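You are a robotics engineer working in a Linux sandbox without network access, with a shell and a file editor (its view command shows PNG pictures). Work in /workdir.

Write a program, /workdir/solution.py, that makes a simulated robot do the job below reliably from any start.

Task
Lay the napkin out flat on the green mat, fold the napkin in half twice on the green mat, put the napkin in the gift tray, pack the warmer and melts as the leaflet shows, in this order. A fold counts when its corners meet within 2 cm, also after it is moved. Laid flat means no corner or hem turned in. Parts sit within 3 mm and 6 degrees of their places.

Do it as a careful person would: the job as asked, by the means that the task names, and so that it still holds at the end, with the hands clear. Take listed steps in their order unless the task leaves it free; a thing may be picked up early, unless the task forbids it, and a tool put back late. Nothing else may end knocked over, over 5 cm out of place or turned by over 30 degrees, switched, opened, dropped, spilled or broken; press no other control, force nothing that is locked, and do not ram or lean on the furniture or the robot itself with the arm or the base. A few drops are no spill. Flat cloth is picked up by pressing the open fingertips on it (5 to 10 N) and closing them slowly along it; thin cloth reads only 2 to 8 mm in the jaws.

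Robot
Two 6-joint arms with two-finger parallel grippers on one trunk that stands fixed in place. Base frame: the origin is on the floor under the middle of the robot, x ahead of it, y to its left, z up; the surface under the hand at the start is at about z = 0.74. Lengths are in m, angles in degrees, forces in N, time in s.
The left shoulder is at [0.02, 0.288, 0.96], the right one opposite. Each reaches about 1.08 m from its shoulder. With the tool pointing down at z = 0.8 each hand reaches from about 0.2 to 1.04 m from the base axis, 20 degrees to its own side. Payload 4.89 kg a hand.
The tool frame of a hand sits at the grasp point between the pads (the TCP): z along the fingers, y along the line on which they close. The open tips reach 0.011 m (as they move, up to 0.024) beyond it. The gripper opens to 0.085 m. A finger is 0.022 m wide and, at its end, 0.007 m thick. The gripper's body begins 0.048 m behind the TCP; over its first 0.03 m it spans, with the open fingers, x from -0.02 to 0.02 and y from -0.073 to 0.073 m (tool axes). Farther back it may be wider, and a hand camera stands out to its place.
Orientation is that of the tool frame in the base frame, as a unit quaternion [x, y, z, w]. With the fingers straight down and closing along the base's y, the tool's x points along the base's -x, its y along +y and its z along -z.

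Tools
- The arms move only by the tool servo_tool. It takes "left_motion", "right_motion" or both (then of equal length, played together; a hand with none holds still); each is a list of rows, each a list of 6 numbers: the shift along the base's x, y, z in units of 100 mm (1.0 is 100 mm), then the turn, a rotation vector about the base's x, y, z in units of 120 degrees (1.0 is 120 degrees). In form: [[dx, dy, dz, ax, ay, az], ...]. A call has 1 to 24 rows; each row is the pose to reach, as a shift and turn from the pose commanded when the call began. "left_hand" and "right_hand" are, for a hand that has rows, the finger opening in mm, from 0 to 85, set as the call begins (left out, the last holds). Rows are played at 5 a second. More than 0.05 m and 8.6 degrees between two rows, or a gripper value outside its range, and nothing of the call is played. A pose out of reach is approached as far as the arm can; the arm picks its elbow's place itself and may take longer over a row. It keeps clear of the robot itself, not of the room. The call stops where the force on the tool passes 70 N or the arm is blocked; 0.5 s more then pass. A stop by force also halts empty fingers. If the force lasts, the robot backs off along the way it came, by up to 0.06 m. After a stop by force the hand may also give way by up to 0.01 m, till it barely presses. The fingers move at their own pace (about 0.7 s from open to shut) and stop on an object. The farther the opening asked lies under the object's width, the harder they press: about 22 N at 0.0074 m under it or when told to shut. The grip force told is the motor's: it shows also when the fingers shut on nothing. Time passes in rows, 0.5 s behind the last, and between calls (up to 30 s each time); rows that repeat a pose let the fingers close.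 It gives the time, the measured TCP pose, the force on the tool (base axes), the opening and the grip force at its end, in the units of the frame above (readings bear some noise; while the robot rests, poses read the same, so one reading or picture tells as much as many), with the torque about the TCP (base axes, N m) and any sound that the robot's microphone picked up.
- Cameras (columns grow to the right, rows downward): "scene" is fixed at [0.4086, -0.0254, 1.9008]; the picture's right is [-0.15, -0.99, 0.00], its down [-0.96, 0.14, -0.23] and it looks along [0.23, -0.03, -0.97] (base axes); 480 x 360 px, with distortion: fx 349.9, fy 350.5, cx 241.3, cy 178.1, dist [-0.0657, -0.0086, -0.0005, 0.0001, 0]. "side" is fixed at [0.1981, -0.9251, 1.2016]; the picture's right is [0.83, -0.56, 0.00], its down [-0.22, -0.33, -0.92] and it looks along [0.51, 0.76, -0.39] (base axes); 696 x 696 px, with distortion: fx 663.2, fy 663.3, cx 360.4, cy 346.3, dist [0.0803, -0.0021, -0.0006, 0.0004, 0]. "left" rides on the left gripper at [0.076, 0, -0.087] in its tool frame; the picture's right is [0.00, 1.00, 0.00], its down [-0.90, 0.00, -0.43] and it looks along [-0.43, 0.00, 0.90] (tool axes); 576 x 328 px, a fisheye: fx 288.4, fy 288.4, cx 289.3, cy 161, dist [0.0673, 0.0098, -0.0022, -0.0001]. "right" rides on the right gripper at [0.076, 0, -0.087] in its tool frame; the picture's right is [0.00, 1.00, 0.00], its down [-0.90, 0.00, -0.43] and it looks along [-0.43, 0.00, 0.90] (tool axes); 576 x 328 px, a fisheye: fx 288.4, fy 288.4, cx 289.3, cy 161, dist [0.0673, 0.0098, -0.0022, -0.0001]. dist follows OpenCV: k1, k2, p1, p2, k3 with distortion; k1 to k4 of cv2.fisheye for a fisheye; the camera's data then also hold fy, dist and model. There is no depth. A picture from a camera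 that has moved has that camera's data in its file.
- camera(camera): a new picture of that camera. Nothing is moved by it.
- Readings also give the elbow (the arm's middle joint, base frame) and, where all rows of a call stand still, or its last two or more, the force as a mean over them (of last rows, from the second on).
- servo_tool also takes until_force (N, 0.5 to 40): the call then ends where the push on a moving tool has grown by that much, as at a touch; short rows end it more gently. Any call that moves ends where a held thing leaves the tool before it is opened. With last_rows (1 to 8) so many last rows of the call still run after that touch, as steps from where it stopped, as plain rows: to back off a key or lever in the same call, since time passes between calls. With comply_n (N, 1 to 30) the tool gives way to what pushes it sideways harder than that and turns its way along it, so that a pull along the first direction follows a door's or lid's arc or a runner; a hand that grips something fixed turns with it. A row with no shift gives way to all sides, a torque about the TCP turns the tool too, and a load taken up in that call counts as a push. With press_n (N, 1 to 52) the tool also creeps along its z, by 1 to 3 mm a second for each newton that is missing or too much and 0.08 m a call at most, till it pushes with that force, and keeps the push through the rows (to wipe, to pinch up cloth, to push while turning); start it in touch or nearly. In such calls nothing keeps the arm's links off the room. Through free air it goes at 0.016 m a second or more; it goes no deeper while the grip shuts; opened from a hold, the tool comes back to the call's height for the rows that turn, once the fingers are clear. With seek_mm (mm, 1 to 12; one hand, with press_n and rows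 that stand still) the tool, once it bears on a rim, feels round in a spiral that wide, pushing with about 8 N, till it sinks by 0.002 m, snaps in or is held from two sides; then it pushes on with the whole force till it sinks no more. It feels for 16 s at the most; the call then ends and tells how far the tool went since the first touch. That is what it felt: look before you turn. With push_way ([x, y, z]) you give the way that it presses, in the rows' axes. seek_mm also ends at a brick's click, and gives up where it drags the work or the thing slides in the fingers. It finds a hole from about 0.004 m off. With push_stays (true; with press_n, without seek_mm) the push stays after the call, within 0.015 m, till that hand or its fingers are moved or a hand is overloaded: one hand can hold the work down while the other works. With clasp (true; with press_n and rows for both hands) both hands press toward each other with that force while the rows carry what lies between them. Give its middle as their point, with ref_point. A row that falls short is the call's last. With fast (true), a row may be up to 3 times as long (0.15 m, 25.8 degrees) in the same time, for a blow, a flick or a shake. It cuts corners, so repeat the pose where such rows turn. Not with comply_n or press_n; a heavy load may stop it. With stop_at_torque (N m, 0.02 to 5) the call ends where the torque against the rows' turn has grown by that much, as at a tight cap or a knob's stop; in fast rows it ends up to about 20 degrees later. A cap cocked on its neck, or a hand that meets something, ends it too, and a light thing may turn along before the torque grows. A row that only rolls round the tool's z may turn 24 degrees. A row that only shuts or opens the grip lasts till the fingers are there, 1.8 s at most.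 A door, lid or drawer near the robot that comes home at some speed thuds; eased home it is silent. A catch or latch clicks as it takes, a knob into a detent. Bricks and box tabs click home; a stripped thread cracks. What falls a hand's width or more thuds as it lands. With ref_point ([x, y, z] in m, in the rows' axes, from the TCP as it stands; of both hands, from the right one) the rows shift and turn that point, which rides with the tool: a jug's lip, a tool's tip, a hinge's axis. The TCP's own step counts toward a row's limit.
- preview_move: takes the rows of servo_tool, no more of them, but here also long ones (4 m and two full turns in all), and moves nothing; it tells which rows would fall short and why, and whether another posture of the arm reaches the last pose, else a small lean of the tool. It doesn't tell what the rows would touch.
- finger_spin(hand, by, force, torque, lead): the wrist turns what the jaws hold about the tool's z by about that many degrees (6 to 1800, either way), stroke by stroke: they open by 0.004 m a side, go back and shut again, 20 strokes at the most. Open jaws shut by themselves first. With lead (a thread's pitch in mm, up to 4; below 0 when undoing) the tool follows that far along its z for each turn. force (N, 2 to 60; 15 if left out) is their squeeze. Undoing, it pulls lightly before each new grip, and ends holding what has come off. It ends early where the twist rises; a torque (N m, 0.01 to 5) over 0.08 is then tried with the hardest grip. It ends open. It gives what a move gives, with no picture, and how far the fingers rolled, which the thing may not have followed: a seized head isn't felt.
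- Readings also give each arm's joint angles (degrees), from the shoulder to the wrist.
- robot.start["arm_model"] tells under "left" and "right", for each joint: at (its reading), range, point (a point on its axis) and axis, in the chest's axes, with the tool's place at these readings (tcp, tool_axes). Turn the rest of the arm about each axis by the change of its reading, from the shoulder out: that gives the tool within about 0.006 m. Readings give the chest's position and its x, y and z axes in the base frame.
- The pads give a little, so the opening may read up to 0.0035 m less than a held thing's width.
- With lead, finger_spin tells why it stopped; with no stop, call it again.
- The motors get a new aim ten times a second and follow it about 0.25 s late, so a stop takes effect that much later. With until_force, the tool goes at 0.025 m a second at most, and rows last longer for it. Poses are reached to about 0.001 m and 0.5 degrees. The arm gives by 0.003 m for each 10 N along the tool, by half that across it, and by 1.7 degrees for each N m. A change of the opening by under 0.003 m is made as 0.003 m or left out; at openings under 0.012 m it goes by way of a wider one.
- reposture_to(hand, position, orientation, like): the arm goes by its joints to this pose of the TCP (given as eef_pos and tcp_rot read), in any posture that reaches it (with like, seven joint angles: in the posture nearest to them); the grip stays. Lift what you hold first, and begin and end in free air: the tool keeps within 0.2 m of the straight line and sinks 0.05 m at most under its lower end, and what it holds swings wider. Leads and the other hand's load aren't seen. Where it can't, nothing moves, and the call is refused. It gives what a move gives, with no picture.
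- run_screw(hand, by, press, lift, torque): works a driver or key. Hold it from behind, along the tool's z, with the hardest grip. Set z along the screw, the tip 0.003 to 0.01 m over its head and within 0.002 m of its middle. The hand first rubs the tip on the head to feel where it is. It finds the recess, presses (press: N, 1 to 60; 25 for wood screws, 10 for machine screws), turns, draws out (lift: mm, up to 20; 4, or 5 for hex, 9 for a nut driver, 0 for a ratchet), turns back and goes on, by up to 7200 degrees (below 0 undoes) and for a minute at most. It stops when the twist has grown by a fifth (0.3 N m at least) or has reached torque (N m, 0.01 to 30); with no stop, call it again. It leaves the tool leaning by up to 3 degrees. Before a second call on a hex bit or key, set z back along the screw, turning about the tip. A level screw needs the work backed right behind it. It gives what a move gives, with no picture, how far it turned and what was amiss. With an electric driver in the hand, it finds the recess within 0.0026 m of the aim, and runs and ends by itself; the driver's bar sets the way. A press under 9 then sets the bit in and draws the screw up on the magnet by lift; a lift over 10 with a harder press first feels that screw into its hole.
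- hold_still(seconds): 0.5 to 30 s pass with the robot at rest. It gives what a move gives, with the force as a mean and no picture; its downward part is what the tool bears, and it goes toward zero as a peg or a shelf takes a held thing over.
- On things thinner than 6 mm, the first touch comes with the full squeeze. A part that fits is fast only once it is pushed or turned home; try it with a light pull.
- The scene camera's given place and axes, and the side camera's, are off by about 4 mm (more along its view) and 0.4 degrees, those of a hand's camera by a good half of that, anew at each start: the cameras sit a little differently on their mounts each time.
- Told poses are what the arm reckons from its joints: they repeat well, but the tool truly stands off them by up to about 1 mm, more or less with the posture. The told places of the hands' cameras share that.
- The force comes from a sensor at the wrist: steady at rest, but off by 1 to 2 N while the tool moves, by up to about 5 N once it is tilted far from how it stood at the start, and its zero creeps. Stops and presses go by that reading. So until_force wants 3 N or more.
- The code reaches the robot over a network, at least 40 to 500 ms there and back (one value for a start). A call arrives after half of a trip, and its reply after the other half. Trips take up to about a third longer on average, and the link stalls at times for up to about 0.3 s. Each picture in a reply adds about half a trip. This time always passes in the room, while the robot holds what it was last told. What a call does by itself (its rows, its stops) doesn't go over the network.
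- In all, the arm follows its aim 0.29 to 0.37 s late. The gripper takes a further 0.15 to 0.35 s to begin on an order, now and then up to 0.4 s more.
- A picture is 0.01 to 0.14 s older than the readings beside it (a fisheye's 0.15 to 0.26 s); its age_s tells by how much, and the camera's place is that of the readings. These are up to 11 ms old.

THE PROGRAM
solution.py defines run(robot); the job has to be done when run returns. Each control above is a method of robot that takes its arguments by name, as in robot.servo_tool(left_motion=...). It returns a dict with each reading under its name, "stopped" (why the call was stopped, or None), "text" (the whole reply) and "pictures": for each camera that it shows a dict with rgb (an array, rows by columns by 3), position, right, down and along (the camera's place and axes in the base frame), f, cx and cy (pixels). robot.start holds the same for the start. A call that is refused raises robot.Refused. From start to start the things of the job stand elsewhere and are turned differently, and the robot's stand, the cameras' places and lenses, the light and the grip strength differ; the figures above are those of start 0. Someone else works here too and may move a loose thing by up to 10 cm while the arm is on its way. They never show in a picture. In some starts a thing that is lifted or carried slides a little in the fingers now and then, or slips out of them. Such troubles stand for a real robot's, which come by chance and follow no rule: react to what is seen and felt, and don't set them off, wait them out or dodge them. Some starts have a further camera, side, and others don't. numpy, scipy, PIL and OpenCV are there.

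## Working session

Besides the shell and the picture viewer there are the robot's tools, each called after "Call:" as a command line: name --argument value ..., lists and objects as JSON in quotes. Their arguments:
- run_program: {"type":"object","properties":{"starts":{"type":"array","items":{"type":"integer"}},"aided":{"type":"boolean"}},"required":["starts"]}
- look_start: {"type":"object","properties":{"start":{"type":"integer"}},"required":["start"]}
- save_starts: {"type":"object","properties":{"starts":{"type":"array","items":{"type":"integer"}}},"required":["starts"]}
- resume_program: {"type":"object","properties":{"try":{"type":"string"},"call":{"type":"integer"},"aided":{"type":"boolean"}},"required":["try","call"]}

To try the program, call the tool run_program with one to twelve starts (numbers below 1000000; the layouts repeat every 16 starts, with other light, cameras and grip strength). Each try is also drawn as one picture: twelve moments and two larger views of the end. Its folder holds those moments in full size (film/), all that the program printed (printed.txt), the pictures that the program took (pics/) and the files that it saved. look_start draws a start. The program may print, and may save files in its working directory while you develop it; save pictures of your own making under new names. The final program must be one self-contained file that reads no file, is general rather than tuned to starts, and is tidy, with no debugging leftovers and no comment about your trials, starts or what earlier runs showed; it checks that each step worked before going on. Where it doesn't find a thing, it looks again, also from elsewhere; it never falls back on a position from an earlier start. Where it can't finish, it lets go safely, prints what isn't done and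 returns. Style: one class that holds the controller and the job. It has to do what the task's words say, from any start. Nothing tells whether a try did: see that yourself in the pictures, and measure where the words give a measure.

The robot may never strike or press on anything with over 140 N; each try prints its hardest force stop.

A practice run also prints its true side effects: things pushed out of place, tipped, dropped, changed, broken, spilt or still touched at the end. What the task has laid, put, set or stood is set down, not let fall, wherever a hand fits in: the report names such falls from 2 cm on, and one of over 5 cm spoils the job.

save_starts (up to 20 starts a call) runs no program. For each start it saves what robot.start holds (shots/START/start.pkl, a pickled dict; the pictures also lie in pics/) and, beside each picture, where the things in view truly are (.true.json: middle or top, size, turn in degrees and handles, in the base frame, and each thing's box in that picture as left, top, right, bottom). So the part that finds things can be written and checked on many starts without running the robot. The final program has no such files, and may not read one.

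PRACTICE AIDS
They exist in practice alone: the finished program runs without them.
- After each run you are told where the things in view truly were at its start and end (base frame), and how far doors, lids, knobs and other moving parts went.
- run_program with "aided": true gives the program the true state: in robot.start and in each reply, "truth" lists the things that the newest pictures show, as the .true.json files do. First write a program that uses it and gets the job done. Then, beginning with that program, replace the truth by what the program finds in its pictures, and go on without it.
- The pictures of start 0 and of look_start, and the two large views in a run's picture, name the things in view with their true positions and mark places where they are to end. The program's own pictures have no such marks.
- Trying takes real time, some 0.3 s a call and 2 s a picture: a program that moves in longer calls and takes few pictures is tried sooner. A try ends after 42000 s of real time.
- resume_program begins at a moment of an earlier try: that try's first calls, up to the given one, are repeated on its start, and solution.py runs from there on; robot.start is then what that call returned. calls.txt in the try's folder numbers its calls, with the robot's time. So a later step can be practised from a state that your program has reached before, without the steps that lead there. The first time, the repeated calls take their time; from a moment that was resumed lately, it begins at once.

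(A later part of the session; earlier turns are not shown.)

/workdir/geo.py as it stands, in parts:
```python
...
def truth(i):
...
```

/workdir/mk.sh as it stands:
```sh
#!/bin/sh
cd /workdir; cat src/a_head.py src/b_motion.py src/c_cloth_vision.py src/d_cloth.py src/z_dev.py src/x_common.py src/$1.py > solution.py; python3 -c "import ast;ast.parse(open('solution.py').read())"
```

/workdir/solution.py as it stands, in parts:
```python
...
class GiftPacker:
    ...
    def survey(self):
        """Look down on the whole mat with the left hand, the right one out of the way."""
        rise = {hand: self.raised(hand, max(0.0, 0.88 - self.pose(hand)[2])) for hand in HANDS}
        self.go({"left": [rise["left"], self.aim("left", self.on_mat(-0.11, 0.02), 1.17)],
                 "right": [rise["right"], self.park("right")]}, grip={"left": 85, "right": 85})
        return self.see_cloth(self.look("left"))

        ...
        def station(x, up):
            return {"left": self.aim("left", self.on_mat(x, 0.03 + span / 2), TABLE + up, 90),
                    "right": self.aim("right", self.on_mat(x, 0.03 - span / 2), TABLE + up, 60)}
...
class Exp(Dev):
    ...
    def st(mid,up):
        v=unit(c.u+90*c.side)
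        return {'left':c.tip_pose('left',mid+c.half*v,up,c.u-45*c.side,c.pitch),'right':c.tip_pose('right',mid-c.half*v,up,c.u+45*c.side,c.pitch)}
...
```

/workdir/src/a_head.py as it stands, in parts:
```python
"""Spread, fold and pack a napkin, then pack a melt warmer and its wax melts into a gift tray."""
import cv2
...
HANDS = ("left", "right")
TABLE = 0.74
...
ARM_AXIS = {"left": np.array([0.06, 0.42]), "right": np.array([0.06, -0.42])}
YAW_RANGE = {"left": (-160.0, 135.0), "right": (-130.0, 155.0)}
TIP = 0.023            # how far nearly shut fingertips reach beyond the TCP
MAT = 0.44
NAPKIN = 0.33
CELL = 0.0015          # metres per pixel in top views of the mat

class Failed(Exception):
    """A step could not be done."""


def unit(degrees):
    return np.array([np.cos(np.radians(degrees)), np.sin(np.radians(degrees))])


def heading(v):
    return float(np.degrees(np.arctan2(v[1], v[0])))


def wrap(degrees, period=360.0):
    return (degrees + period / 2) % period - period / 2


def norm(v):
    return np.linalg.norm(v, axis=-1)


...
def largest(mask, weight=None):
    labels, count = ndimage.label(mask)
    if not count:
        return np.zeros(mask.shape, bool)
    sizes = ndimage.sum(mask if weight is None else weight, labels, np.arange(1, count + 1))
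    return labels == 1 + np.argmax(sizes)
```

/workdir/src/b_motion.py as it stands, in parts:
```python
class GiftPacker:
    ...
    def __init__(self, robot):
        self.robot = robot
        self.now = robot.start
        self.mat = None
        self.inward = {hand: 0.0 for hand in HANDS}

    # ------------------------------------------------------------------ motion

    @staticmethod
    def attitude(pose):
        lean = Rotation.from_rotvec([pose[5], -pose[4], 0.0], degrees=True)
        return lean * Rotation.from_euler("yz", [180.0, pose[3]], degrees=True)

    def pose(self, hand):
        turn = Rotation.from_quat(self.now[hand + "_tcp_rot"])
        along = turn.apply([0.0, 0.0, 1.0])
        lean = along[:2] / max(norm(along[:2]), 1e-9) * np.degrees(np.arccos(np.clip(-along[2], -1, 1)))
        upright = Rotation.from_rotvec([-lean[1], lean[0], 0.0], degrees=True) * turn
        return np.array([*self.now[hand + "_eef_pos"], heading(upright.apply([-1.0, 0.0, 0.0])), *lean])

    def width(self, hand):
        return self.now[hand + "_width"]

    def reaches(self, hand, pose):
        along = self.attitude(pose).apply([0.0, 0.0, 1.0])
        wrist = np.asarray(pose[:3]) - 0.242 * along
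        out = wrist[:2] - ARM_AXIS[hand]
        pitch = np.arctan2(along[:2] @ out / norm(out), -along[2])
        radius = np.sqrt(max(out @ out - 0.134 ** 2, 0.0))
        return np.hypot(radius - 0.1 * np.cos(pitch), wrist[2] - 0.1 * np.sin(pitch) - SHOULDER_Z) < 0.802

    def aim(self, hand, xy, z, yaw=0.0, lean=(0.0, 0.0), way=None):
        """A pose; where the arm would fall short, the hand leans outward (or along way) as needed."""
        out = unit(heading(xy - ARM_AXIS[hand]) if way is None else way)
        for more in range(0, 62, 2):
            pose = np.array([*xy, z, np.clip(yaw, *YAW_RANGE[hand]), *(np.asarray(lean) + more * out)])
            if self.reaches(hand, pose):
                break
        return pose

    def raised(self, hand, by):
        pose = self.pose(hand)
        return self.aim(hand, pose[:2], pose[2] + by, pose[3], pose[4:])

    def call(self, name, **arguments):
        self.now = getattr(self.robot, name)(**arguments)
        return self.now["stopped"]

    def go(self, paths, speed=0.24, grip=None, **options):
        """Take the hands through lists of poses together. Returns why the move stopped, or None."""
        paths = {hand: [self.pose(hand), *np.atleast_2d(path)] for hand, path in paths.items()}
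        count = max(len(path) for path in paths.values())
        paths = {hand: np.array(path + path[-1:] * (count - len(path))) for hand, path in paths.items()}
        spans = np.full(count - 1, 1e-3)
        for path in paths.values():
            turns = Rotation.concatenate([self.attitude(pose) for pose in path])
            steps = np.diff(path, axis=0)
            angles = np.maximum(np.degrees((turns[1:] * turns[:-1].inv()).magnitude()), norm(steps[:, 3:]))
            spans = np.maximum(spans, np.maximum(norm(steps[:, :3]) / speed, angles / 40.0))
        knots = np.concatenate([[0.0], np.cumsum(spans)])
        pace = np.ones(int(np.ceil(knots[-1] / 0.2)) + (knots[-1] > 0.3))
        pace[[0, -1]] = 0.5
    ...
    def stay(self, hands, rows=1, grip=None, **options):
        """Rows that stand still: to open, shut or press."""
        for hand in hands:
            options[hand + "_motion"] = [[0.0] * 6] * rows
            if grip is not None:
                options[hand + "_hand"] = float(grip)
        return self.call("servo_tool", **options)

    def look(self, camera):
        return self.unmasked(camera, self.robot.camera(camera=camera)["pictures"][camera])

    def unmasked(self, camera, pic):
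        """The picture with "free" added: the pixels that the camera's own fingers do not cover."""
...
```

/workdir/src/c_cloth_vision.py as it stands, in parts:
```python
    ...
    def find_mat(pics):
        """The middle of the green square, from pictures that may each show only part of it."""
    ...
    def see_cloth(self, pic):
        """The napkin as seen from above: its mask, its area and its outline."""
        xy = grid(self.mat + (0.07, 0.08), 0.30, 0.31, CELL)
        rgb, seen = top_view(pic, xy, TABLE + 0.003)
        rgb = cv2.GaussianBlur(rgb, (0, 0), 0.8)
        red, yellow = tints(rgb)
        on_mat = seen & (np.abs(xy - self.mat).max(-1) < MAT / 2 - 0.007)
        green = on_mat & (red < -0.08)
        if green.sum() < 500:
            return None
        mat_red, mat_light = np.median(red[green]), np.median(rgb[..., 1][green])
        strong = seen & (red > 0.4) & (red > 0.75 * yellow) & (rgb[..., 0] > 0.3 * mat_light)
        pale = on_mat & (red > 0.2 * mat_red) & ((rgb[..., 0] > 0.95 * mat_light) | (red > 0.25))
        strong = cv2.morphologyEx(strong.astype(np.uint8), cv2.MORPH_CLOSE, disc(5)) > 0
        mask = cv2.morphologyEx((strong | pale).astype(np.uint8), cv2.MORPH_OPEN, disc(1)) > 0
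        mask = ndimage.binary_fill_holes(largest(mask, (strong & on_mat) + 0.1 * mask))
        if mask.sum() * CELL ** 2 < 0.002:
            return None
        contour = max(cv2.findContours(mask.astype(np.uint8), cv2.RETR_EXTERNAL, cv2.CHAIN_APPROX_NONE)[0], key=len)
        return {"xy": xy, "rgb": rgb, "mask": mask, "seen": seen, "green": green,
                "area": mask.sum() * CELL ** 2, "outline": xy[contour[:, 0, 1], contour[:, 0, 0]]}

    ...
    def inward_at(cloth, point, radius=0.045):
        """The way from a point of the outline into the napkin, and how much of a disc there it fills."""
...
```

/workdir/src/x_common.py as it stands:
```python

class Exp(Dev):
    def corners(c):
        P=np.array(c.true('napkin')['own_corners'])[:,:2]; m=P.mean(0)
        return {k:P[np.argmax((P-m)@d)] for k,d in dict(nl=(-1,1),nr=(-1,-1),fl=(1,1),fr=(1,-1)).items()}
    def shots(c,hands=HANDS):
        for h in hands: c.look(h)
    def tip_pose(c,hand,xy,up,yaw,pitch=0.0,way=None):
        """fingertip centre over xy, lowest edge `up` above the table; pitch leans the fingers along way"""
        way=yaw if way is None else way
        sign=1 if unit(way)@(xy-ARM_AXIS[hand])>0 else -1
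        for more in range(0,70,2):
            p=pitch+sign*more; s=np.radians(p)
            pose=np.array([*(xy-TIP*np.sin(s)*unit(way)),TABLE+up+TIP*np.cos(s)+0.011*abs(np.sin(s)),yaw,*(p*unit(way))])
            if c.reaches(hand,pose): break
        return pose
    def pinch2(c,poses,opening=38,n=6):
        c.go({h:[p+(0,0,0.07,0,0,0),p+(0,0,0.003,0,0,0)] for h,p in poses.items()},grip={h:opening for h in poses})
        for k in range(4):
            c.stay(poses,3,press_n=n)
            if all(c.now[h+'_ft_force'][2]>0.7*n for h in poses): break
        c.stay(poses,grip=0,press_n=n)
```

```bash
cd /workdir; mkdir -p old; cp src/*.py old/
python3 - <<'EOF'
s=open('src/a_head.py').read()
s=s.replace('''YAW_RANGE = {"left": (-160.0, 135.0), "right": (-130.0, 155.0)}\n''','''WRIST_TURN = 168.0     # how far a hand turns either way from the plane of its arm\n''')
s=s.replace('''class Failed(Exception):
    """A step could not be done."""


''','').replace('NAPKIN = 0.33','NAPKIN = 0.335')
open('src/a_head.py','w').write(s)
s=open('src/b_motion.py').read()
a=s.index('    def pose(self, hand):'); b=s.index('    def width(self')
s=s[:a]+'''    @staticmethod
    def facing(hand, xy):
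        """The heading of the arm's plane when the hand is over xy."""
        out = xy - ARM_AXIS[hand]
        offset = np.degrees(np.arcsin(min(0.134 / norm(out), 1.0)))
        return heading(out) + (offset if hand == "left" else -offset)

    def pose(self, hand):
        place, turn = np.array(self.now[hand + "_eef_pos"]), Rotation.from_quat(self.now[hand + "_tcp_rot"])
        along = turn.apply([0.0, 0.0, 1.0])
        lean = along[:2] / max(norm(along[:2]), 1e-9) * np.degrees(np.arccos(np.clip(-along[2], -1, 1)))
        upright = Rotation.from_rotvec([-lean[1], lean[0], 0.0], degrees=True) * turn
        facing = self.facing(hand, place[:2])
        return np.array([*place, facing + wrap(heading(upright.apply([-1.0, 0.0, 0.0])) - facing), *lean])

'''+s[b:]
a=s.index('    def aim(self'); b=s.index('    def call(self')
s=s[:a]+'''    def placed(self, xy, z, yaw, lean, ahead=0.0):
        """The pose that puts the point `ahead` of the TCP at xy and z."""
        pose = np.array([*xy, z, yaw, *lean])
        pose[:3] -= self.attitude(pose).apply([0.0, 0.0, ahead])
        return pose

    def aim(self, hand, xy, z, yaw=0.0, lean=(0.0, 0.0), ahead=0.0):
        """Like placed, but where the arm would fall short the hand leans outward as needed."""
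        facing, out = self.facing(hand, xy), unit(heading(xy - ARM_AXIS[hand]))
        yaw = np.clip(yaw, facing - WRIST_TURN, facing + WRIST_TURN)
        for more in range(0, 62, 2):
            pose = self.placed(xy, z, yaw, np.asarray(lean) + more * out, ahead)
            if self.reaches(hand, pose):
                break
        return pose

    def raised(self, hand, z):
        pose = self.pose(hand)
        return self.aim(hand, pose[:2], max(z, pose[2]), pose[3], pose[4:])

'''+s[b:]
s=s.replace('self.inward = {hand: 0.0 for hand in HANDS}','self.twist = {}')
open('src/b_motion.py','w').write(s)

s=open('src/c_cloth_vision.py').read()
a=s.index('        mask = ndimage.binary_fill_holes(largest'); b=s.index('    @staticmethod\n    def inward_at')
s=s[:a]+'''        labels, count = ndimage.label(mask)
        sizes = ndimage.sum(strong & on_mat, labels, np.arange(count + 1)) * CELL ** 2
        mask = ndimage.binary_fill_holes(mask & (sizes > 0.0003)[labels])
        if not mask.any():
            return None
        rim = mask & ~ndimage.binary_erosion(mask)
        return {"xy": xy, "rgb": rgb, "mask": mask, "seen": seen, "area": mask.sum() * CELL ** 2,
                "outline": xy[rim & ndimage.binary_erosion(seen, iterations=3)]}

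'''+s[b:]+'''
    @staticmethod
    def corner_near(cloth, place, inward, within):
        """The tip of the outline near a place, and the two edges that lead to it."""
        outline = cloth["outline"]
        near = outline[norm(outline - place) < within]
        if len(near) < 8:
            return None
        tip = near[np.argmin(near @ unit(inward))]
        ring = outline - tip
        ring = ring[(norm(ring) > 0.012) & (norm(ring) < 0.06)]
        across = ring @ unit(inward + 90)
        edges = []
        for points in (ring[across > 0], ring[across <= 0]):
            if len(points) < 8:
                return None
            middle = points.mean(0)
            way = np.linalg.svd(points - middle, full_matrices=False)[2][0]
            edges.append((middle, way * np.sign(way @ middle)))
        (first, one), (second, other) = edges
        angle = abs(wrap(heading(one) - heading(other)))
        apex = np.zeros(2)
        if 30 < angle < 150:
            apex = first + one * np.linalg.solve(np.column_stack([one, -other]), second - first)[0]
        return {"tip": tip, "apex": tip + apex, "inward": heading(one + other), "angle": angle,
                "clean": 72 < angle < 108 and norm(apex) < 0.008}

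    def corners(self, cloth):
        """The four corners of a napkin that lies roughly square, counterclockwise from the near left one."""
        turn = wrap(cv2.minAreaRect(cloth["outline"].astype(np.float32) * 1000)[2], 90)
        found = []
        for inward in turn - 45 + 90 * np.arange(4):
            tip = cloth["outline"][np.argmin(cloth["outline"] @ unit(inward))]
            corner = self.corner_near(cloth, tip, inward, 0.02)
            found.append(corner or {"tip": tip, "apex": tip, "inward": inward, "angle": 0.0, "clean": False})
        return found

    def is_flat(self, cloth):
        corners = self.corners(cloth)
        tips = np.array([corner["tip"] for corner in corners])
        sides = np.roll(tips, -1, 0) - tips
        inside = np.min([(cloth["outline"] - tip) @ unit(heading(side) + 90) for tip, side in zip(tips, sides)], 0)
        return (all(corner["clean"] for corner in corners) and norm(sides).min() > NAPKIN - 0.022
                and np.abs(inside).max() < 0.016 and cloth["area"] > 0.92 * NAPKIN ** 2
                and np.abs(tips - self.mat).max() < MAT / 2)
'''
open('src/c_cloth_vision.py','w').write(s)
EOF
cat > src/d_cloth.py <<'EOF'
    # ------------------------------------------------------------------ handling the napkin

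    INSET, OPENING, PRESS_OFF, NOFLIP, EDGE1 = 0.025, 38, True, False, False

    def on_mat(self, x, y):
        return self.mat + (x, y)

    def park(self, hand):
        return self.aim(hand, self.on_mat(-0.12, 0.27) if hand == "left" else self.on_mat(-0.17, -0.44), 1.0)

    def survey(self):
        """Look down on the whole mat with the left hand, the right one out of the way."""
        self.go({"left": [self.raised("left", 0.86), self.aim("left", self.on_mat(-0.11, 0.02), 1.17)],
                 "right": [self.raised("right", 0.86), self.park("right")]})
        self.stay(HANDS, grip=85)
        return self.see_cloth(self.look("left"))

    def right_view(self):
        """Look at the near half of the mat with the right hand, while the left one holds the napkin."""
        self.go({"right": [self.raised("right", 0.86), self.aim("right", self.on_mat(-0.19, -0.12), 1.02, 30)]},
                grip={"right": 85})
        return self.see_cloth(self.look("right"))

    def pinch_pose(self, hand, xy, up, yaw, pitch):
        """Fingertips level over xy; to reach, the hand leans along its heading and turns outward."""
        out = heading(xy - ARM_AXIS[hand])
        for share in np.linspace(0.0, 1.0, 10):
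            way = yaw + share * wrap(out - yaw, 180)
            for more in np.arange(0, 14 + 20 * share, 2):
                slant = pitch + more * np.sign(unit(way) @ unit(out))
                pose = self.placed(xy, TABLE + up + 0.011 * abs(np.sin(np.radians(slant))), way, slant * unit(way), TIP)
                if self.reaches(hand, pose + (0, 0, 0.07, 0, 0, 0)):
                    return pose
        return pose

    def pinch(self, targets, inset, opening, turn=0.0, pitch=0.0, refine=True):
        """Pinch the napkin up at points of its outline. targets: hand -> (point, way into the napkin).

        turn is how far the hands will have to turn afterwards. Tells whether all hands hold it.
        """
        yaws = {}
        for hand, (point, inward) in targets.items():
            facing = self.facing(hand, point)
            options = [facing + wrap(inward + flip - facing) for flip in (0, 180)]
            yaws[hand] = min(options, key=lambda yaw: max(abs(yaw - facing), abs(yaw + turn - facing), 150))

        def poses(up):
            return {hand: self.pinch_pose(hand, point + inset * unit(inward), up, yaws[hand], pitch)
                    for hand, (point, inward) in targets.items()}

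        self.go({hand: [self.raised(hand, 0.85), pose] for hand, pose in poses(0.075).items()},
                grip=dict.fromkeys(targets, opening))
        for hand, (point, inward) in list(targets.items()):
            cloth = self.see_cloth(self.look(hand))
            if cloth is None or norm(cloth["outline"] - point).min(initial=1.0) > 0.02:
                return False
            corner = self.corner_near(cloth, point, inward, 0.025) if refine else None
            if corner:
                targets = {**targets, hand: (corner["tip"], inward)}
        self.go(poses(0.005), speed=0.15)
        self.bear_down(targets, 6)
        self.stay(targets, grip=0, press_n=6)
        for hand, (point, inward) in targets.items():
            self.twist[hand] = inward - self.pose(hand)[3]
        return all(self.holds(hand) for hand in targets)

    def bear_down(self, hands, force):
        for _ in range(4):
            self.stay(hands, 3, press_n=force)
            if all(self.now[hand + "_ft_force"][2] > 0.7 * force for hand in hands):
                break

    def holds(self, hand):
        return 0.0009 < self.width(hand) < 0.025

    def holding(self, hand, xy, up, inward, pitch=0.0):
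        """A pose with the fingertips `up` over xy and the held cloth leaving them along inward."""
        now = self.pose(hand)[3]
        yaw = now + wrap(inward - self.twist[hand] - now)
        z = TABLE + up + 0.011 * abs(np.sin(np.radians(pitch)))
        return self.aim(hand, xy, z, yaw, pitch * unit(inward), TIP)

    def abreast(self, middle, up, way, span, pitch=0.0, splay=45):
        """Poses for both hands on one hem, from which the napkin stretches along way."""
        side = 1 if -135 < wrap(way) <= 45 else -1
        return {hand: self.holding(hand, middle + sign * span / 2 * unit(way + 90), up, way - sign * splay, pitch)
                for hand, sign in (("left", side), ("right", -side))}

    def carry(self, stations, speed=0.22):
        """Take the napkin through stations; tells whether the hands still hold it."""
        stopped = self.go({hand: [station[hand] for station in stations] for hand in stations[0]}, speed=speed)
        return not stopped and all(self.holds(hand) for hand in stations[0])

    def grip_point(self, hand):
        pose = self.pose(hand)
        return pose[:3] + self.attitude(pose).apply([0.0, 0.0, TIP])

    def grip_middle(self):
        return (self.grip_point("left")[:2] + self.grip_point("right")[:2]) / 2

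    def span(self):
        return norm(self.grip_point("left")[:2] - self.grip_point("right")[:2])

    def tension(self):
        across = unit(heading(self.grip_point("left") - self.grip_point("right")))
        return (np.array(self.now["right_ft_force"]) - self.now["left_ft_force"])[:2] @ across / 2

    def tauten(self, middle, up, way, span, most):
        """Move the hands apart until the hem between them pulls. Returns the span then."""
        while self.tension() < 0.8 and span < most:
            span = min(span + 0.008, most)
            if not self.carry([self.abreast(middle, up, way, span)]):
                return None
        return span

    def let_go(self, hands, flatten=False):
        if flatten:
            self.bear_down(hands, 3)
            self.stay(hands, grip=self.OPENING, press_n=3)
        else:
            self.stay(hands, grip=36)
        self.twist = {hand: twist for hand, twist in self.twist.items() if hand not in hands}

    def abandon(self):
        """Lay whatever is still held down on the mat."""
        held = [hand for hand in HANDS if self.holds(hand)]
        lifted = [hand for hand in held if self.pose(hand)[2] > TABLE + 0.06]
        for hand in HANDS:
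            if hand not in lifted:
                self.let_go([hand])
                self.go({hand: [self.raised(hand, 0.9), self.park(hand)]})
        if lifted:
            poses = {hand: self.pose(hand) for hand in lifted}
            middle = np.mean([pose[:2] for pose in poses.values()], 0)
            self.go({hand: [self.raised(hand, TABLE + 0.3)]
                     + [self.aim(hand, pose[:2] - middle + self.on_mat(x, 0.02), TABLE + up, pose[3])
                        for x, up in ((-0.15, 0.35), (0.1, 0.04))] for hand, pose in poses.items()})
            self.let_go(lifted)

    # ------------------------------------------------------------------ spreading the napkin

    def trail(self, cloth, tip):
        """Hang the napkin by a tip in front of the table and draw it back over the edge.

        Its lowest corner is wiped out straight and ends nearest to the robot.
        """
        inward, fill = self.inward_at(cloth, tip)
        leave = 0
        turn = wrap(leave - inward)
        if self.NOFLIP:
            turn = wrap(-160 - inward)
        self.note("tip", cloth, [tip])
        if not self.pinch({"left": (tip, inward)}, 0.026 if fill > 0.2 else 0.034, 40, turn):
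            return False
        yaw = self.pose("left")[3] + turn

        def at(xy, up):
            return {"left": self.aim("left", xy, TABLE + up, yaw, ahead=TIP)}

        brink = self.on_mat(-0.35, -0.1)
        return (self.carry([at(tip + 0.04 * unit(inward), 0.15), at(self.on_mat(-0.12, -0.06), 0.45)])
                and self.carry([at(brink, 0.45), at(brink, 0.21)])
                and self.carry([at(self.on_mat(-0.15, -0.08), 0.2), at(self.on_mat(0.11, 0.04), 0.09),
                                at(self.on_mat(0.23, 0.12), 0.015)]))

    def open_up(self, cloth):
        """From any heap to a napkin that lies roughly square."""
        outline = cloth["outline"][::3]
        tip = outline[np.argmin([self.inward_at(cloth, point)[1] for point in outline])]
        for _ in range(4):
            if not self.trail(cloth, tip):
                return False
            cloth, grip = self.right_view(), self.grip_point("left")[:2]
            tip = cloth["outline"][np.argmax(norm(cloth["outline"] - grip))]
            self.note(f"trail L={norm(tip - grip):.3f}", cloth, [tip])
            if norm(tip - grip) > 0.405:
                break
            self.let_go(["left"])
            self.go({"right": self.park("right"), "left": self.raised("left", 0.88)})
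        else:
            return False

        ring = cloth["outline"][np.abs(norm(cloth["outline"] - tip) - 0.095) < 0.002]
        hem = ring[np.argmin(ring @ unit(heading(grip - tip) + 90))]
        if not self.pinch({"right": (hem, self.inward_at(cloth, hem, 0.03)[0])}, 0.012, 38, refine=False):
            return False
        span = self.span() - 0.005

        def at(x, up):
            return self.abreast(self.on_mat(x, span / 2 - 0.14), up, 0, span, splay=80)

        if not (self.carry([{hand: self.raised(hand, 0.9) for hand in HANDS}, at(-0.1, 0.31)])
                and self.carry([at(-0.34, 0.31), at(-0.34, 0.19)])
                and self.carry([at(-0.17, 0.18), at(0.07, 0.04), at(0.11, 0.012)])):
            return False
        line = heading(self.grip_point("left") - self.grip_point("right"))
        self.let_go(["right"])
        cloth, grip = self.right_view(), self.grip_point("left")[:2]
        tip = cloth["outline"][np.argmax(cloth["outline"] @ unit(line + 90))]
        inward = self.inward_at(cloth, tip)[0]
        self.note(f"corner d={norm(tip - grip):.3f}", cloth, [tip])
        if not 0.25 < norm(tip - grip) < 0.35 or not self.pinch({"right": (tip, inward)}, self.INSET, self.OPENING):
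            return False
        return self.lay(0, min(self.span(), 0.28), self.EDGE1)

    def lay(self, way, span, over=False):
        """With two neighbouring corners held, hang the napkin and lay it out along x."""
        high = self.on_mat(-0.03, 0.02)
        if not self.carry([{hand: self.raised(hand, 0.86) for hand in HANDS}, self.abreast(high, 0.33, way, span)]):
            return False
        span = self.tauten(high, 0.33, way, span, NAPKIN - 1.41 * self.INSET)
        if span is None:
            return False
        self.note(f"hang span {span:.3f}", side=True)
        pitch = 0 if self.PRESS_OFF else 22

        def at(x, up, pitch=0.0):
            return self.abreast(self.on_mat(x, 0.02), up, way, span, pitch)

        if over or way:
            laid = (self.carry([at(-0.34, 0.33), at(-0.34, 0.24)])
                    and self.carry([at(-0.15, 0.22), at(0.08, 0.05), at(0.125, 0.008)]))
        else:
            laid = (self.carry([at(0.17, 0.31)])
                    and self.carry([at(0.15, 0.29), at(0.06, 0.245), at(-0.15, 0.04, pitch), at(-0.172, 0.006, pitch)]))
        if laid:
            self.let_go(HANDS, self.PRESS_OFF and not over)
        return laid

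    def take_hem(self, corners, first, inset, opening, turn=0.0, pitch=0.0):
        """Pinch the corner `first` and the next one. Returns the way from that hem into the napkin."""
        one, other = corners[first]["tip"], corners[(first + 1) % 4]["tip"]
        way = heading(other - one) + 90
        ends = [(one, way - 45), (other, way + 45)]
        if first in (1, 2):
            ends.reverse()
        return self.pinch(dict(zip(HANDS, ends)), inset, opening, turn, pitch)

    def spread(self):
        tried = []
        for _ in range(4):
            cloth = self.survey()
            corners = self.corners(cloth)
            self.note("flat %d " % self.is_flat(cloth) + " ".join("%d%s" % (c["angle"], "*" * bool(c["clean"])) for c in corners),
                      cloth, [c["tip"] for c in corners])
            if self.is_flat(cloth):
                return cloth
            if self.now["clock"] > 190:
                return None
            hems = [k for k in (0, 3, 1, 2) if corners[k]["clean"] and corners[(k + 1) % 4]["clean"]
                    and 0.27 < norm(corners[k]["tip"] - corners[(k + 1) % 4]["tip"]) < NAPKIN + 0.015]
            if not hems and cloth["area"] > 0.07:
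                hems = [0, 2]
            if hems and cloth["area"] > 0.06:
                first = min(hems, key=tried.count)
                tried.append(first)
                done = (self.take_hem(corners, first, self.INSET, self.OPENING, 90 * (first % 2))
                        and self.lay(180 * (first in (1, 2)), min(self.span(), 0.3)))
            else:
                done = self.open_up(cloth)
            if not done:
                self.note("abandon")
                self.abandon()
        return None

    # ------------------------------------------------------------------ folding the napkin

    def fold(self, cloth, second):
        """Hang the napkin by one side, lay its free half down and lay the held half back on it."""
        corners = self.corners(cloth)
        first, way = (0, 0) if second else (1, 90)
        pitch, inset = (10, self.INSET + 0.002) if second else (0, self.INSET)
        length = norm(corners[first]["tip"] - corners[first + 1]["tip"]) if second else NAPKIN - 0.003
        span = max(length - 1.41 * inset, 0.118)
        if not self.take_hem(corners, first, inset, self.OPENING, pitch=pitch):
            return False
        start, goal = self.grip_middle(), self.on_mat(-0.16, -0.03) if second else self.on_mat(-0.02, -0.11)

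        def at(origin, along, up, pitch=pitch):
            return self.abreast(origin + along * unit(way), up, way, span, pitch)

        if not self.carry([at(start, 0.05, 0.12), at(start, 0.12, 0.32)]):
            return False
        for _ in range(2):
            if second:
                laid = self.carry([at(goal, -0.2, 0.32), at(goal, -0.2, 0.245)], 0.15)
            else:
                laid = self.carry([at(goal, -0.02, 0.305)], 0.15)
            self.note("hang", side=True)
            if not (laid and self.carry([at(goal, 0.0, 0.245 if second else 0.285), at(goal, 0.1, 0.25), at(goal, 0.18, 0.135)], 0.16)
                    and self.carry([at(goal, 0.1, 0.09)], 0.15)):
                return False
            ends = []
            for hand in HANDS:
                inward = self.pose(hand)[3] + self.twist[hand]
                place = self.grip_point(hand)[:2] - 0.09 * unit(way) - inset * unit(inward)
                seen = self.see_cloth(self.look(hand))
                ends.append(seen and self.corner_near(seen, place, inward, 0.05))
                self.note(f"end {ends[-1] and (int(ends[-1]['angle']), bool(ends[-1]['clean']))}", seen, [ends[-1]["tip"]] if ends[-1] else [])
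            if all(ends) and abs(norm(ends[0]["tip"] - ends[1]["tip"]) - length) < 0.022:
                break
            if not self.carry([at(goal, 0.17, 0.2), at(goal, 0.12, 0.32)]):
                return False
        else:
            return False
        hem = ends[0]["tip"] - ends[1]["tip"]
        way += wrap(heading(hem) + 90 - way, 180)
        goal = (ends[0]["tip"] + ends[1]["tip"]) / 2
        last = pitch if self.PRESS_OFF else 22
        if not self.carry([at(goal, 0.71 * inset + 0.02, 0.035, last), at(goal, 0.71 * inset, 0.012 if second else 0.008, last)], 0.1):
            return False
        self.let_go(HANDS, self.PRESS_OFF)
        return True

    def stow(self, cloth):
        """Carry the folded napkin by its open side and lay it in the tray's bay."""
        corners, inset = self.corners(cloth), self.INSET + 0.004
        length = norm(corners[0]["tip"] - corners[1]["tip"])
        span = max(length - 1.41 * inset, 0.118)
        if length < 0.152 or not self.take_hem(corners, 0, inset, self.OPENING + 4, pitch=10):
            return False
        start, bay = self.grip_middle(), self.on_mat(-0.113, -0.355)

        def at(origin, along, up, pitch=10):
            return self.abreast(origin + (along, 0.0), up, 0, span, pitch)

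        if not self.carry([at(start, 0.03, 0.07)], 0.12):
            return False
        self.shots()
        if not self.carry([at(start, 0.08, 0.21), at(bay, 0.08, 0.21)], 0.15):
            return False
        self.note("hang", side=True)
        if not self.carry([at(bay, 0.075, 0.16), at(bay, 0.01, 0.11), at(bay, -0.062, 0.032, 10 if self.PRESS_OFF else 22)], 0.12):
            return False
        self.let_go(HANDS, self.PRESS_OFF)
        return True
EOF
cat > src/z_dev.py <<'EOF'


import time, json, os
class Dev(GiftPacker):
    def __init__(self, robot):
        super().__init__(robot); self.t0=time.time(); self.k=0; self.truth=robot.start.get('truth'); self.logf=open('log.txt','w'); self.released=None; self.npic=0
    def w(self,*a): print(f"[{time.time()-self.t0:.0f}s c{self.now['clock']}]",*a,file=self.logf,flush=True)
    def call(self,name,**a):
        r=super().call(name,**a); n=self.now
        self.w('  ',name,{k:(len(v) if k.endswith('motion') else v) for k,v in a.items()},'STOP '+str(r) if r else '',*[f"|{h[0]} {np.round(self.pose(h),4).tolist()[:3]}{np.round(self.pose(h)[3:]).tolist()} F{n[h+'_ft_force']} w{n[h+'_width']} g{n[h+'_grasp_force']}" for h in HANDS if h+'_motion' in a])
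        known=('clock','left','right','chest')
        for line in n['text'].split('\n'):
            if not line.startswith(known): self.w('      TEXT',line[:300])
        return r
    def look(self,camera):
        r=self.robot.camera(camera=camera); self.truth=r.get('truth') or self.truth; self.npic+=1
        self.w('   look',camera,self.npic); self.pic=self.unmasked(camera,r['pictures'][camera])
        with open('truth.txt','a') as f: print(json.dumps({'cam':camera,'n':self.npic,'pos':list(self.pic['position']),'truth':r.get('truth'),'mat':None if self.mat is None else list(self.mat),**{h:[list(self.pose(h)),self.width(h)] for h in HANDS}}),file=f)
        n=self.true('napkin')
        if self.released and n:
            P=np.array(n['own_corners'])
            for h,(g,inw) in self.released.items():
                d=P[:,:2]-g[:2]; k=np.where(norm(d)<0.07)[0]
                self.w('REL',h,[[int(-d[i]@unit(inw)*1000),int(d[i]@unit(inw+90)*1000),int((P[i,2]-TABLE)*1000)] for i in k])
            self.released=None
        return self.pic
    def let_go(self,hands,*a,**k):
        if len(hands)==2 and len(self.twist)==2: self.released={h:(self.grip_point(h),self.pose(h)[3]+self.twist[h]) for h in hands}
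        return super().let_go(hands,*a,**k)
    def shots(self,hands=HANDS):
        for h in hands: self.look(h)
    def true(self,name):
        for t in self.truth or []:
            if t['name']==name and 'top' not in t: return t
    def note(self,text,cloth=None,marks=(),side=False):
        if side:
            try: self.look('side')
            except Exception: pass
        n=self.true('napkin'); self.k+=1
        self.w(f'N{self.k}',text,'' if cloth is None else f"area {cloth['area']:.4f}",'' if not n else f"TRUE open {n['lies_open']} top {n['top_z']} "+str(np.round((np.array(n['own_corners'])-[*self.mat,TABLE])*1000).astype(int).tolist()))
        if cloth is not None:
            im=cloth['rgb'].astype(np.uint8).copy(); o=cloth['xy'][0,0]
            px=lambda p:(int((p[1]-o[1])/CELL),int((p[0]-o[0])/CELL))
            for p in marks: cv2.circle(im,px(p),7,(0,0,255),2)
            if n:
                for p in n['own_corners']: cv2.circle(im,px(p),3,(0,255,255),-1)
            im=np.ascontiguousarray(im[::-1,::-1][50:,40:]); cv2.putText(im,text[:30],(3,50),0,0.7,(255,255,255),2)
            cv2.imwrite(f'n{self.k:02d}.png',im[...,::-1])
EOF
echo > src/x_common.py
cat > src/run2.py <<'EOF'

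def run(robot):
    c=Dev(robot)
    c.mat=c.find_mat([c.unmasked(k,robot.start['pictures'][k]) for k in ('scene','left')])
    KEY={(700,100):0,(800,150):1,(750,150):2,(650,100):3,(750,300):4,(800,250):5,(700,150):7,(650,150):8,(600,250):12,(650,250):13,(700,250):14}
    i=KEY.get(tuple(int(round(v*20))*50 for v in c.mat),0)
    j=[0,1,2,3,4,5,7,8,12,13,14].index(i)
    c.PRESS_OFF=j%2==0; c.INSET,c.OPENING=((0.025,38),(0.021,32))[j//2%2]; c.NOFLIP=j%3==0; c.EDGE1=j in (1,4,8,10)
    c.w('mat',c.mat,'VAR press',c.PRESS_OFF,c.INSET,'noflip',c.NOFLIP,'edge1',c.EDGE1,os.getcwd())
    S=c.on_mat(0.04,-0.355)
    c.go({'right':c.aim('right',c.on_mat(-0.14,-0.58),1.1)}); c.look('right')
    for yaw in (-90,0,90):
        c.go({'right':c.aim('right',S,0.875,yaw)}); c.look('right')
    names=['melt warmer','warmer dish','beeswax tealight','red wax melt','pink wax melt','green wax melt','purple wax melt','orange wax melt']
    T={t['name']:t for t in robot.start['truth']}
    for k,n in enumerate([names[(j+m*3)%8] for m in range(3)]+['red wax melt']):
        if n in T:
            c.go({'right':c.aim('right',np.array(T[n]['centre'][:2]),0.86,90-30*k)}); c.look('right')
    cloth=c.spread()
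    if cloth is None: return
    for step in (0,1,2):
        ok=c.fold(cloth,step==1) if step<2 else c.stow(cloth)
        if not ok:
            c.note('FAILED'); c.shots(); return
        c.go({h:c.raised(h,0.85) for h in HANDS}); c.shots()
        if step<2:
            cloth=c.survey(); c.note(f'fold{step+1}',cloth)
    c.go({'left':c.park('left'),'right':c.aim('right',c.on_mat(-0.14,-0.355),0.98)},grip={'right':85}); c.look('right'); c.note('end')
EOF
./mk.sh run2
cat > fake.py <<'EOF'
"""Kinematic stand-in for the robot, to catch plain errors before a slow run."""
import numpy as np,geo,copy
from scipy.spatial.transform import Rotation as R
class Fake:
    class Refused(Exception): pass
    def __init__(s,i,pics):
        s.start=geo.start(i); s.start['truth']=list(geo.truth(i).values()); s.n={k:copy.deepcopy(v) for k,v in s.start.items() if k!='pictures'}; s.n['text']='clock'; s.n['stopped']=None; s.pics=pics
    def servo_tool(s,**a):
        n=s.n=copy.deepcopy(s.n)
        for h in ('left','right'):
            if h+'_motion' in a:
                m=np.array(a[h+'_motion']); assert len(m)<=24
                d=np.diff(np.vstack([np.zeros(6),m]),axis=0); r=R.from_rotvec(np.vstack([np.zeros(6),m])[:,3:]*120,degrees=True)
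                assert np.linalg.norm(d[:,:3],axis=1).max()<=0.5+1e-6,d; assert np.degrees((r[1:]*r[:-1].inv()).magnitude()).max()<=8.6
                n[h+'_eef_pos']=list(np.array(n[h+'_eef_pos'])+m[-1,:3]/10); n[h+'_tcp_rot']=list((r[-1]*R.from_quat(n[h+'_tcp_rot'])).as_quat())
                if h+'_hand' in a: n[h+'_width']=max(a[h+'_hand']/1000,0.002)
                n[h+'_ft_force']=[0,0,a.get('press_n',0)]
        n['clock']=round(n['clock']+0.2*len(m)+0.7,1); return n
    def camera(s,camera): return dict(s.n,pictures={camera:s.pics(s,camera)})
EOF
cat > t1.py <<'EOF'
import os,sys; sys.path.insert(0,'/workdir'); os.makedirs('/tmp/t',exist_ok=True); os.chdir('/tmp/t')
import numpy as np,cv2,solution as S,fake,geo,json
def load(f):
    p=json.load(open(f+'.json')); p={k:(np.array(v) if isinstance(v,list) else v) for k,v in p.items()}; p['rgb']=cv2.imread(f+'.png')[...,::-1].copy(); return p
print(json.load(open('/workdir/runs/006_start1/pics/087_right.json')))
r=fake.Fake(1,lambda s,cam: s.start['pictures']['scene'])
c=S.Dev(r); c.mat=np.array([.798,.148])
import glob
for f in ['runs/006_start1/pics/079_left','runs/007_start1/pics/098_left','runs/005_start1/pics/087_left','runs/005_start1/pics/067_left']:
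    print(f,os.path.exists('/workdir/'+f+'.png'))
print(sorted(glob.glob('/workdir/runs/006_start1/pics/*left.png')))
EOF
python3 t1.py
```

```text
{'position': [0.6538, -0.0161, 0.9723], 'right': [0.0009, 1.0, -0.0022], 'down': [0.8131, 0.0006, 0.5821], 'along': [0.5821, -0.0023, -0.8131], 'f': 288.4, 'cx': 289.3, 'cy': 161.0, 'fy': 288.4, 'dist': [0.0673, 0.0098, -0.0022, -0.0001], 'model': 'fisheye', 'age_s': 0.228}
runs/006_start1/pics/079_left False
runs/007_start1/pics/098_left True
runs/005_start1/pics/087_left True
runs/005_start1/pics/067_left True
['/workdir/runs/006_start1/pics/066_left.png', '/workdir/runs/006_start1/pics/067_left.png', '/workdir/runs/006_start1/pics/077_left.png', '/workdir/runs/006_start1/pics/082_left.png', '/workdir/runs/006_start1/pics/086_left.png', '/workdir/runs/006_start1/pics/089_left.png', '/workdir/runs/006_start1/pics/092_left.png', '/workdir/runs/006_start1/pics/096_left.png']
```

```bash
cd /workdir; cat >> fake.py <<'EOF'
def render(s,cam,poly,M):
    import cv2
    if cam not in ('left','right'): return s.start['pictures'][cam]
    p=dict(s.start['pictures'][cam]); r=R.from_quat(s.n[cam+'_tcp_rot'])
    p['position']=np.array(s.n[cam+'_eef_pos'])+r.apply([0.076,0,-0.087]); p['right']=r.apply([0,1,0]); p['down']=r.apply([-0.903,0,-0.43]); p['along']=r.apply([-0.43,0,0.903])
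    v,u=np.mgrid[:328,:576]; a,b=(u-p['cx'])/p['f'],(v-p['cy'])/p['f']; rd=np.hypot(a,b)+1e-9; t=rd.copy()
    for _ in range(5): t=rd/np.polyval([*p['dist'][::-1],1],t*t)
    d=(np.sin(t)*a/rd)[...,None]*p['right']+(np.sin(t)*b/rd)[...,None]*p['down']+np.cos(t)[...,None]*p['along']
    P=p['position'][:2]+d[...,:2]*((0.742-p['position'][2])/np.minimum(d[...,2],-1e-3))[...,None]-M
    im=np.full((328,576,3),170,np.uint8); im[np.abs(P).max(-1)<0.22]=(110,165,100)
    poly=np.array(poly); E=np.roll(poly,-1,0)-poly
    ins=np.min([(P-q)@np.array([-e[1],e[0]]) for q,e in zip(poly,E)],0)>0
    im[ins]=(225,120,60); p['rgb']=im; return p
def load(f):
    import json,cv2
    p=json.load(open(f+'.json')); p={k:(np.array(v) if isinstance(v,list) else v) for k,v in p.items()}; p['rgb']=cv2.imread(f+'.png')[...,::-1].copy(); return p
EOF
cat > t1.py <<'EOF'
import os,sys; sys.path.insert(0,'/workdir'); os.makedirs('/tmp/t',exist_ok=True); os.chdir('/tmp/t')
import numpy as np,cv2,solution as S,fake,geo,json
from scipy.spatial.transform import Rotation as R
rect=lambda x0,x1,y0,y1:[(x0,y1),(x0,y0),(x1,y0),(x1,y1)]
for i in (5,12):
    M=np.array(geo.truth(i)['green mat_top']['top'][:2]); st={}
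    r=fake.Fake(i,lambda s,cam: fake.render(s,cam,st['poly'](c) if callable(st['poly']) else st['poly'],M))
    c=S.Dev(r); c.mat=M
    st['poly']=rect(-.19,.143,-.146,.186)
    cloth=c.spread(); print('spread',cloth is not None)
    for first in range(4):
        print(first,c.take_hem(c.corners(cloth),first,.025,38,90*(first%2)),[np.round(c.pose(h),2).tolist() for h in S.HANDS],c.lay(180*(first in (1,2)),.29),[np.round(c.pose(h),2).tolist() for h in S.HANDS]); c.survey()
    st['poly']=lambda c: rect(-.19,.143,-.146,.186) if not c.twist else rect(-.19,.143,-.09,.07)
    print('fold',c.fold(cloth,False),c.now['clock'])
    st['poly']=lambda c: rect(-.19,.143,-.09,.075) if not c.twist else rect(-.155,.0,-.112,.053)
    cloth=c.survey(); print('fold2',c.fold(cloth,True),c.now['clock'])
    st['poly']=rect(-.155,.01,-.112,.053)
    cloth=c.survey(); print('stow',c.stow(cloth),c.now['clock'])
    def poly(c):
        if c.now['clock']-t0<45: return [(-.17,-.08),(-.05,-.12),(.23,.12),(-.12,.04)]
        return [(-.17,.07),(.1,-.14),(.11,.24)]
    st['poly']=poly; t0=c.now['clock']
    cloth=c.survey(); print('open',c.open_up(cloth),c.now['clock']-t0); c.abandon()
for f in ['006_start1/pics/077_left','007_start1/pics/098_left','005_start1/pics/087_left','005_start1/pics/067_left']:
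    c.mat=np.array([.798,.148]); p=fake.load('/workdir/runs/'+f); p['free']=np.full((328,576),255,np.uint8); cl=c.see_cloth(p)
    print(f,c.is_flat(cl),cl['area'],[(np.round((k['tip']-c.mat)*1000).tolist(),int(k['angle']),round(float(S.norm(k['tip']-k['apex'])),4)) for k in c.corners(cl)])
EOF
python3 t1.py; grep -E "^\S+ \S+ N" /tmp/t/log.txt | cut -c1-80 | tail -n 12
```

```text
spread True
0 True [[0.63, 0.41, 0.77, -45.0, 0.0, 0.0], [0.63, 0.12, 0.77, 45.0, -0.0, -0.0]] True [[0.63, 0.42, 0.77, -45.0, -0.0, 0.0], [0.63, 0.12, 0.77, 45.0, -0.0, 0.0]]
1 True [[0.92, 0.12, 0.77, -45.52, 1.4, -1.43], [0.63, 0.12, 0.77, 44.48, -0.0, 0.0]] True [[0.92, 0.42, 0.77, 45.0, 0.0, 0.0], [0.91, 0.11, 0.77, 135.0, 22.06, 13.76]]
2 True [[0.92, 0.41, 0.77, -135.52, -0.0, -0.0], [0.91, 0.12, 0.77, 203.59, 25.66, 11.21]] True [[0.92, 0.42, 0.77, -135.0, -0.0, -0.0], [0.91, 0.11, 0.77, 192.37, 22.06, 13.76]]
3 True [[0.92, 0.42, 0.77, -135.0, -0.0, -0.0], [0.62, 0.41, 0.77, -106.6, 7.43, 24.92]] True [[0.63, 0.42, 0.77, -45.0, 0.0, -0.0], [0.63, 0.12, 0.77, -16.6, 0.0, 0.0]]
fold True 127.9
fold2 True 155.6
stow True 176.5
open True 67.6
spread True
0 True [[0.43, 0.42, 0.77, -45.0, 0.0, -0.0], [0.43, 0.12, 0.77, 45.0, -0.0, -0.0]] True [[0.43, 0.42, 0.77, -45.0, 0.0, -0.0], [0.43, 0.12, 0.77, 45.0, 0.0, 0.0]]
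1 True [[0.72, 0.12, 0.77, -45.0, 0.0, -0.0], [0.43, 0.12, 0.77, 45.0, 0.0, 0.0]] True [[0.72, 0.42, 0.77, 45.0, 0.0, 0.0], [0.72, 0.12, 0.77, 135.0, -0.0, 0.0]]
2 True [[0.72, 0.42, 0.77, -135.0, -0.0, -0.0], [0.72, 0.12, 0.77, 135.0, -0.0, 0.0]] True [[0.72, 0.42, 0.77, -135.0, -0.0, -0.0], [0.72, 0.12, 0.77, 135.0, -0.0, 0.0]]
3 True [[0.72, 0.42, 0.77, -135.0, -0.0, -0.0], [0.43, 0.41, 0.77, -45.0, -4.24, 4.24]] True [[0.43, 0.42, 0.77, -45.0, 0.0, -0.0], [0.43, 0.12, 0.77, 45.0, 0.0, 0.0]]
fold True 122.9
fold2 True 150.6
stow True 171.5
open True 67.19999999999999
006_start1/pics/077_left True 0.1062225 [([-203.0, 131.0], 84, 0.0039), ([-197.0, -195.0], 81, 0.0071), ([124.0, -189.0], 92, 0.0015), ([120.0, 143.0], 89, 0.0062)]
007_start1/pics/098_left False 0.053001 [([-209.0, 86.0], 93, 0.0034), ([-194.0, -73.0], 88, 0.0147), ([127.0, -55.0], 90, 0.003), ([132.0, 94.0], 79, 0.007)]
005_start1/pics/087_left False 0.09453600000000001 [([-162.0, 137.0], 96, 0.0017), ([-165.0, -196.0], 90, 0.0025), ([130.0, -192.0], 54, 0.0056), ([120.0, 123.0], 88, 0.0037)]
005_start1/pics/067_left False 0.10584225 [([-194.0, 156.0], 79, 0.0061), ([-200.0, -175.0], 109, 0.0058), ([117.0, -186.0], 93, 0.0021), ([103.0, 138.0], 106, 0.0067)]
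[1s c90.8] N5 hang span 0.300  TRUE open 0.23 top 0.803 [[-55, 102, 3], [-17, -1
[1s c114.2] N6 hang  TRUE open 0.23 top 0.803 [[-55, 102, 3], [-17, -10, 1], [-7
[1s c118.6] N7 end (90, True) area 0.0298 TRUE open 0.23 top 0.803 [[-55, 102, 3
[1s c118.6] N8 end (90, True) area 0.0300 TRUE open 0.23 top 0.803 [[-55, 102, 3
[1s c140.9] N9 hang  TRUE open 0.23 top 0.803 [[-55, 102, 3], [-17, -10, 1], [-7
[1s c146.3] N10 end (90, True) area 0.0208 TRUE open 0.23 top 0.803 [[-55, 102, 
[1s c146.3] N11 end (89, True) area 0.0207 TRUE open 0.23 top 0.803 [[-55, 102, 
[2s c166.4] N12 hang  TRUE open 0.23 top 0.803 [[-55, 102, 3], [-17, -10, 1], [-
[2s c175.5] N13 tip area 0.0392 TRUE open 0.23 top 0.803 [[-55, 102, 3], [-17, -
[2s c201.2] N14 trail L=0.447 area 0.0390 TRUE open 0.23 top 0.803 [[-55, 102, 3
[2s c220.1] N15 corner d=0.322 area 0.0504 TRUE open 0.23 top 0.803 [[-55, 102, 
[2s c231.5] N16 hang span 0.300  TRUE open 0.23 top 0.803 [[-55, 102, 3], [-17, 
```

```bash
cd /workdir; sed -i 's/abs(yaw + turn - facing), 150))/abs(yaw + turn - facing), 164))/' src/d_cloth.py; ./mk.sh run2; python3 t1.py | grep -v '^[0-3] ' | cut -c1-60
```

```text
spread True
fold True 127.9
fold2 True 155.6
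stow True 176.5
open True 67.6
spread True
fold True 122.9
fold2 True 150.6
stow True 171.5
open True 67.19999999999999
006_start1/pics/077_left True 0.1062225 [([-203.0, 131.0], 8
007_start1/pics/098_left False 0.053001 [([-209.0, 86.0], 93
005_start1/pics/087_left False 0.09453600000000001 [([-162.0
005_start1/pics/067_left False 0.10584225 [([-194.0, 156.0],
```

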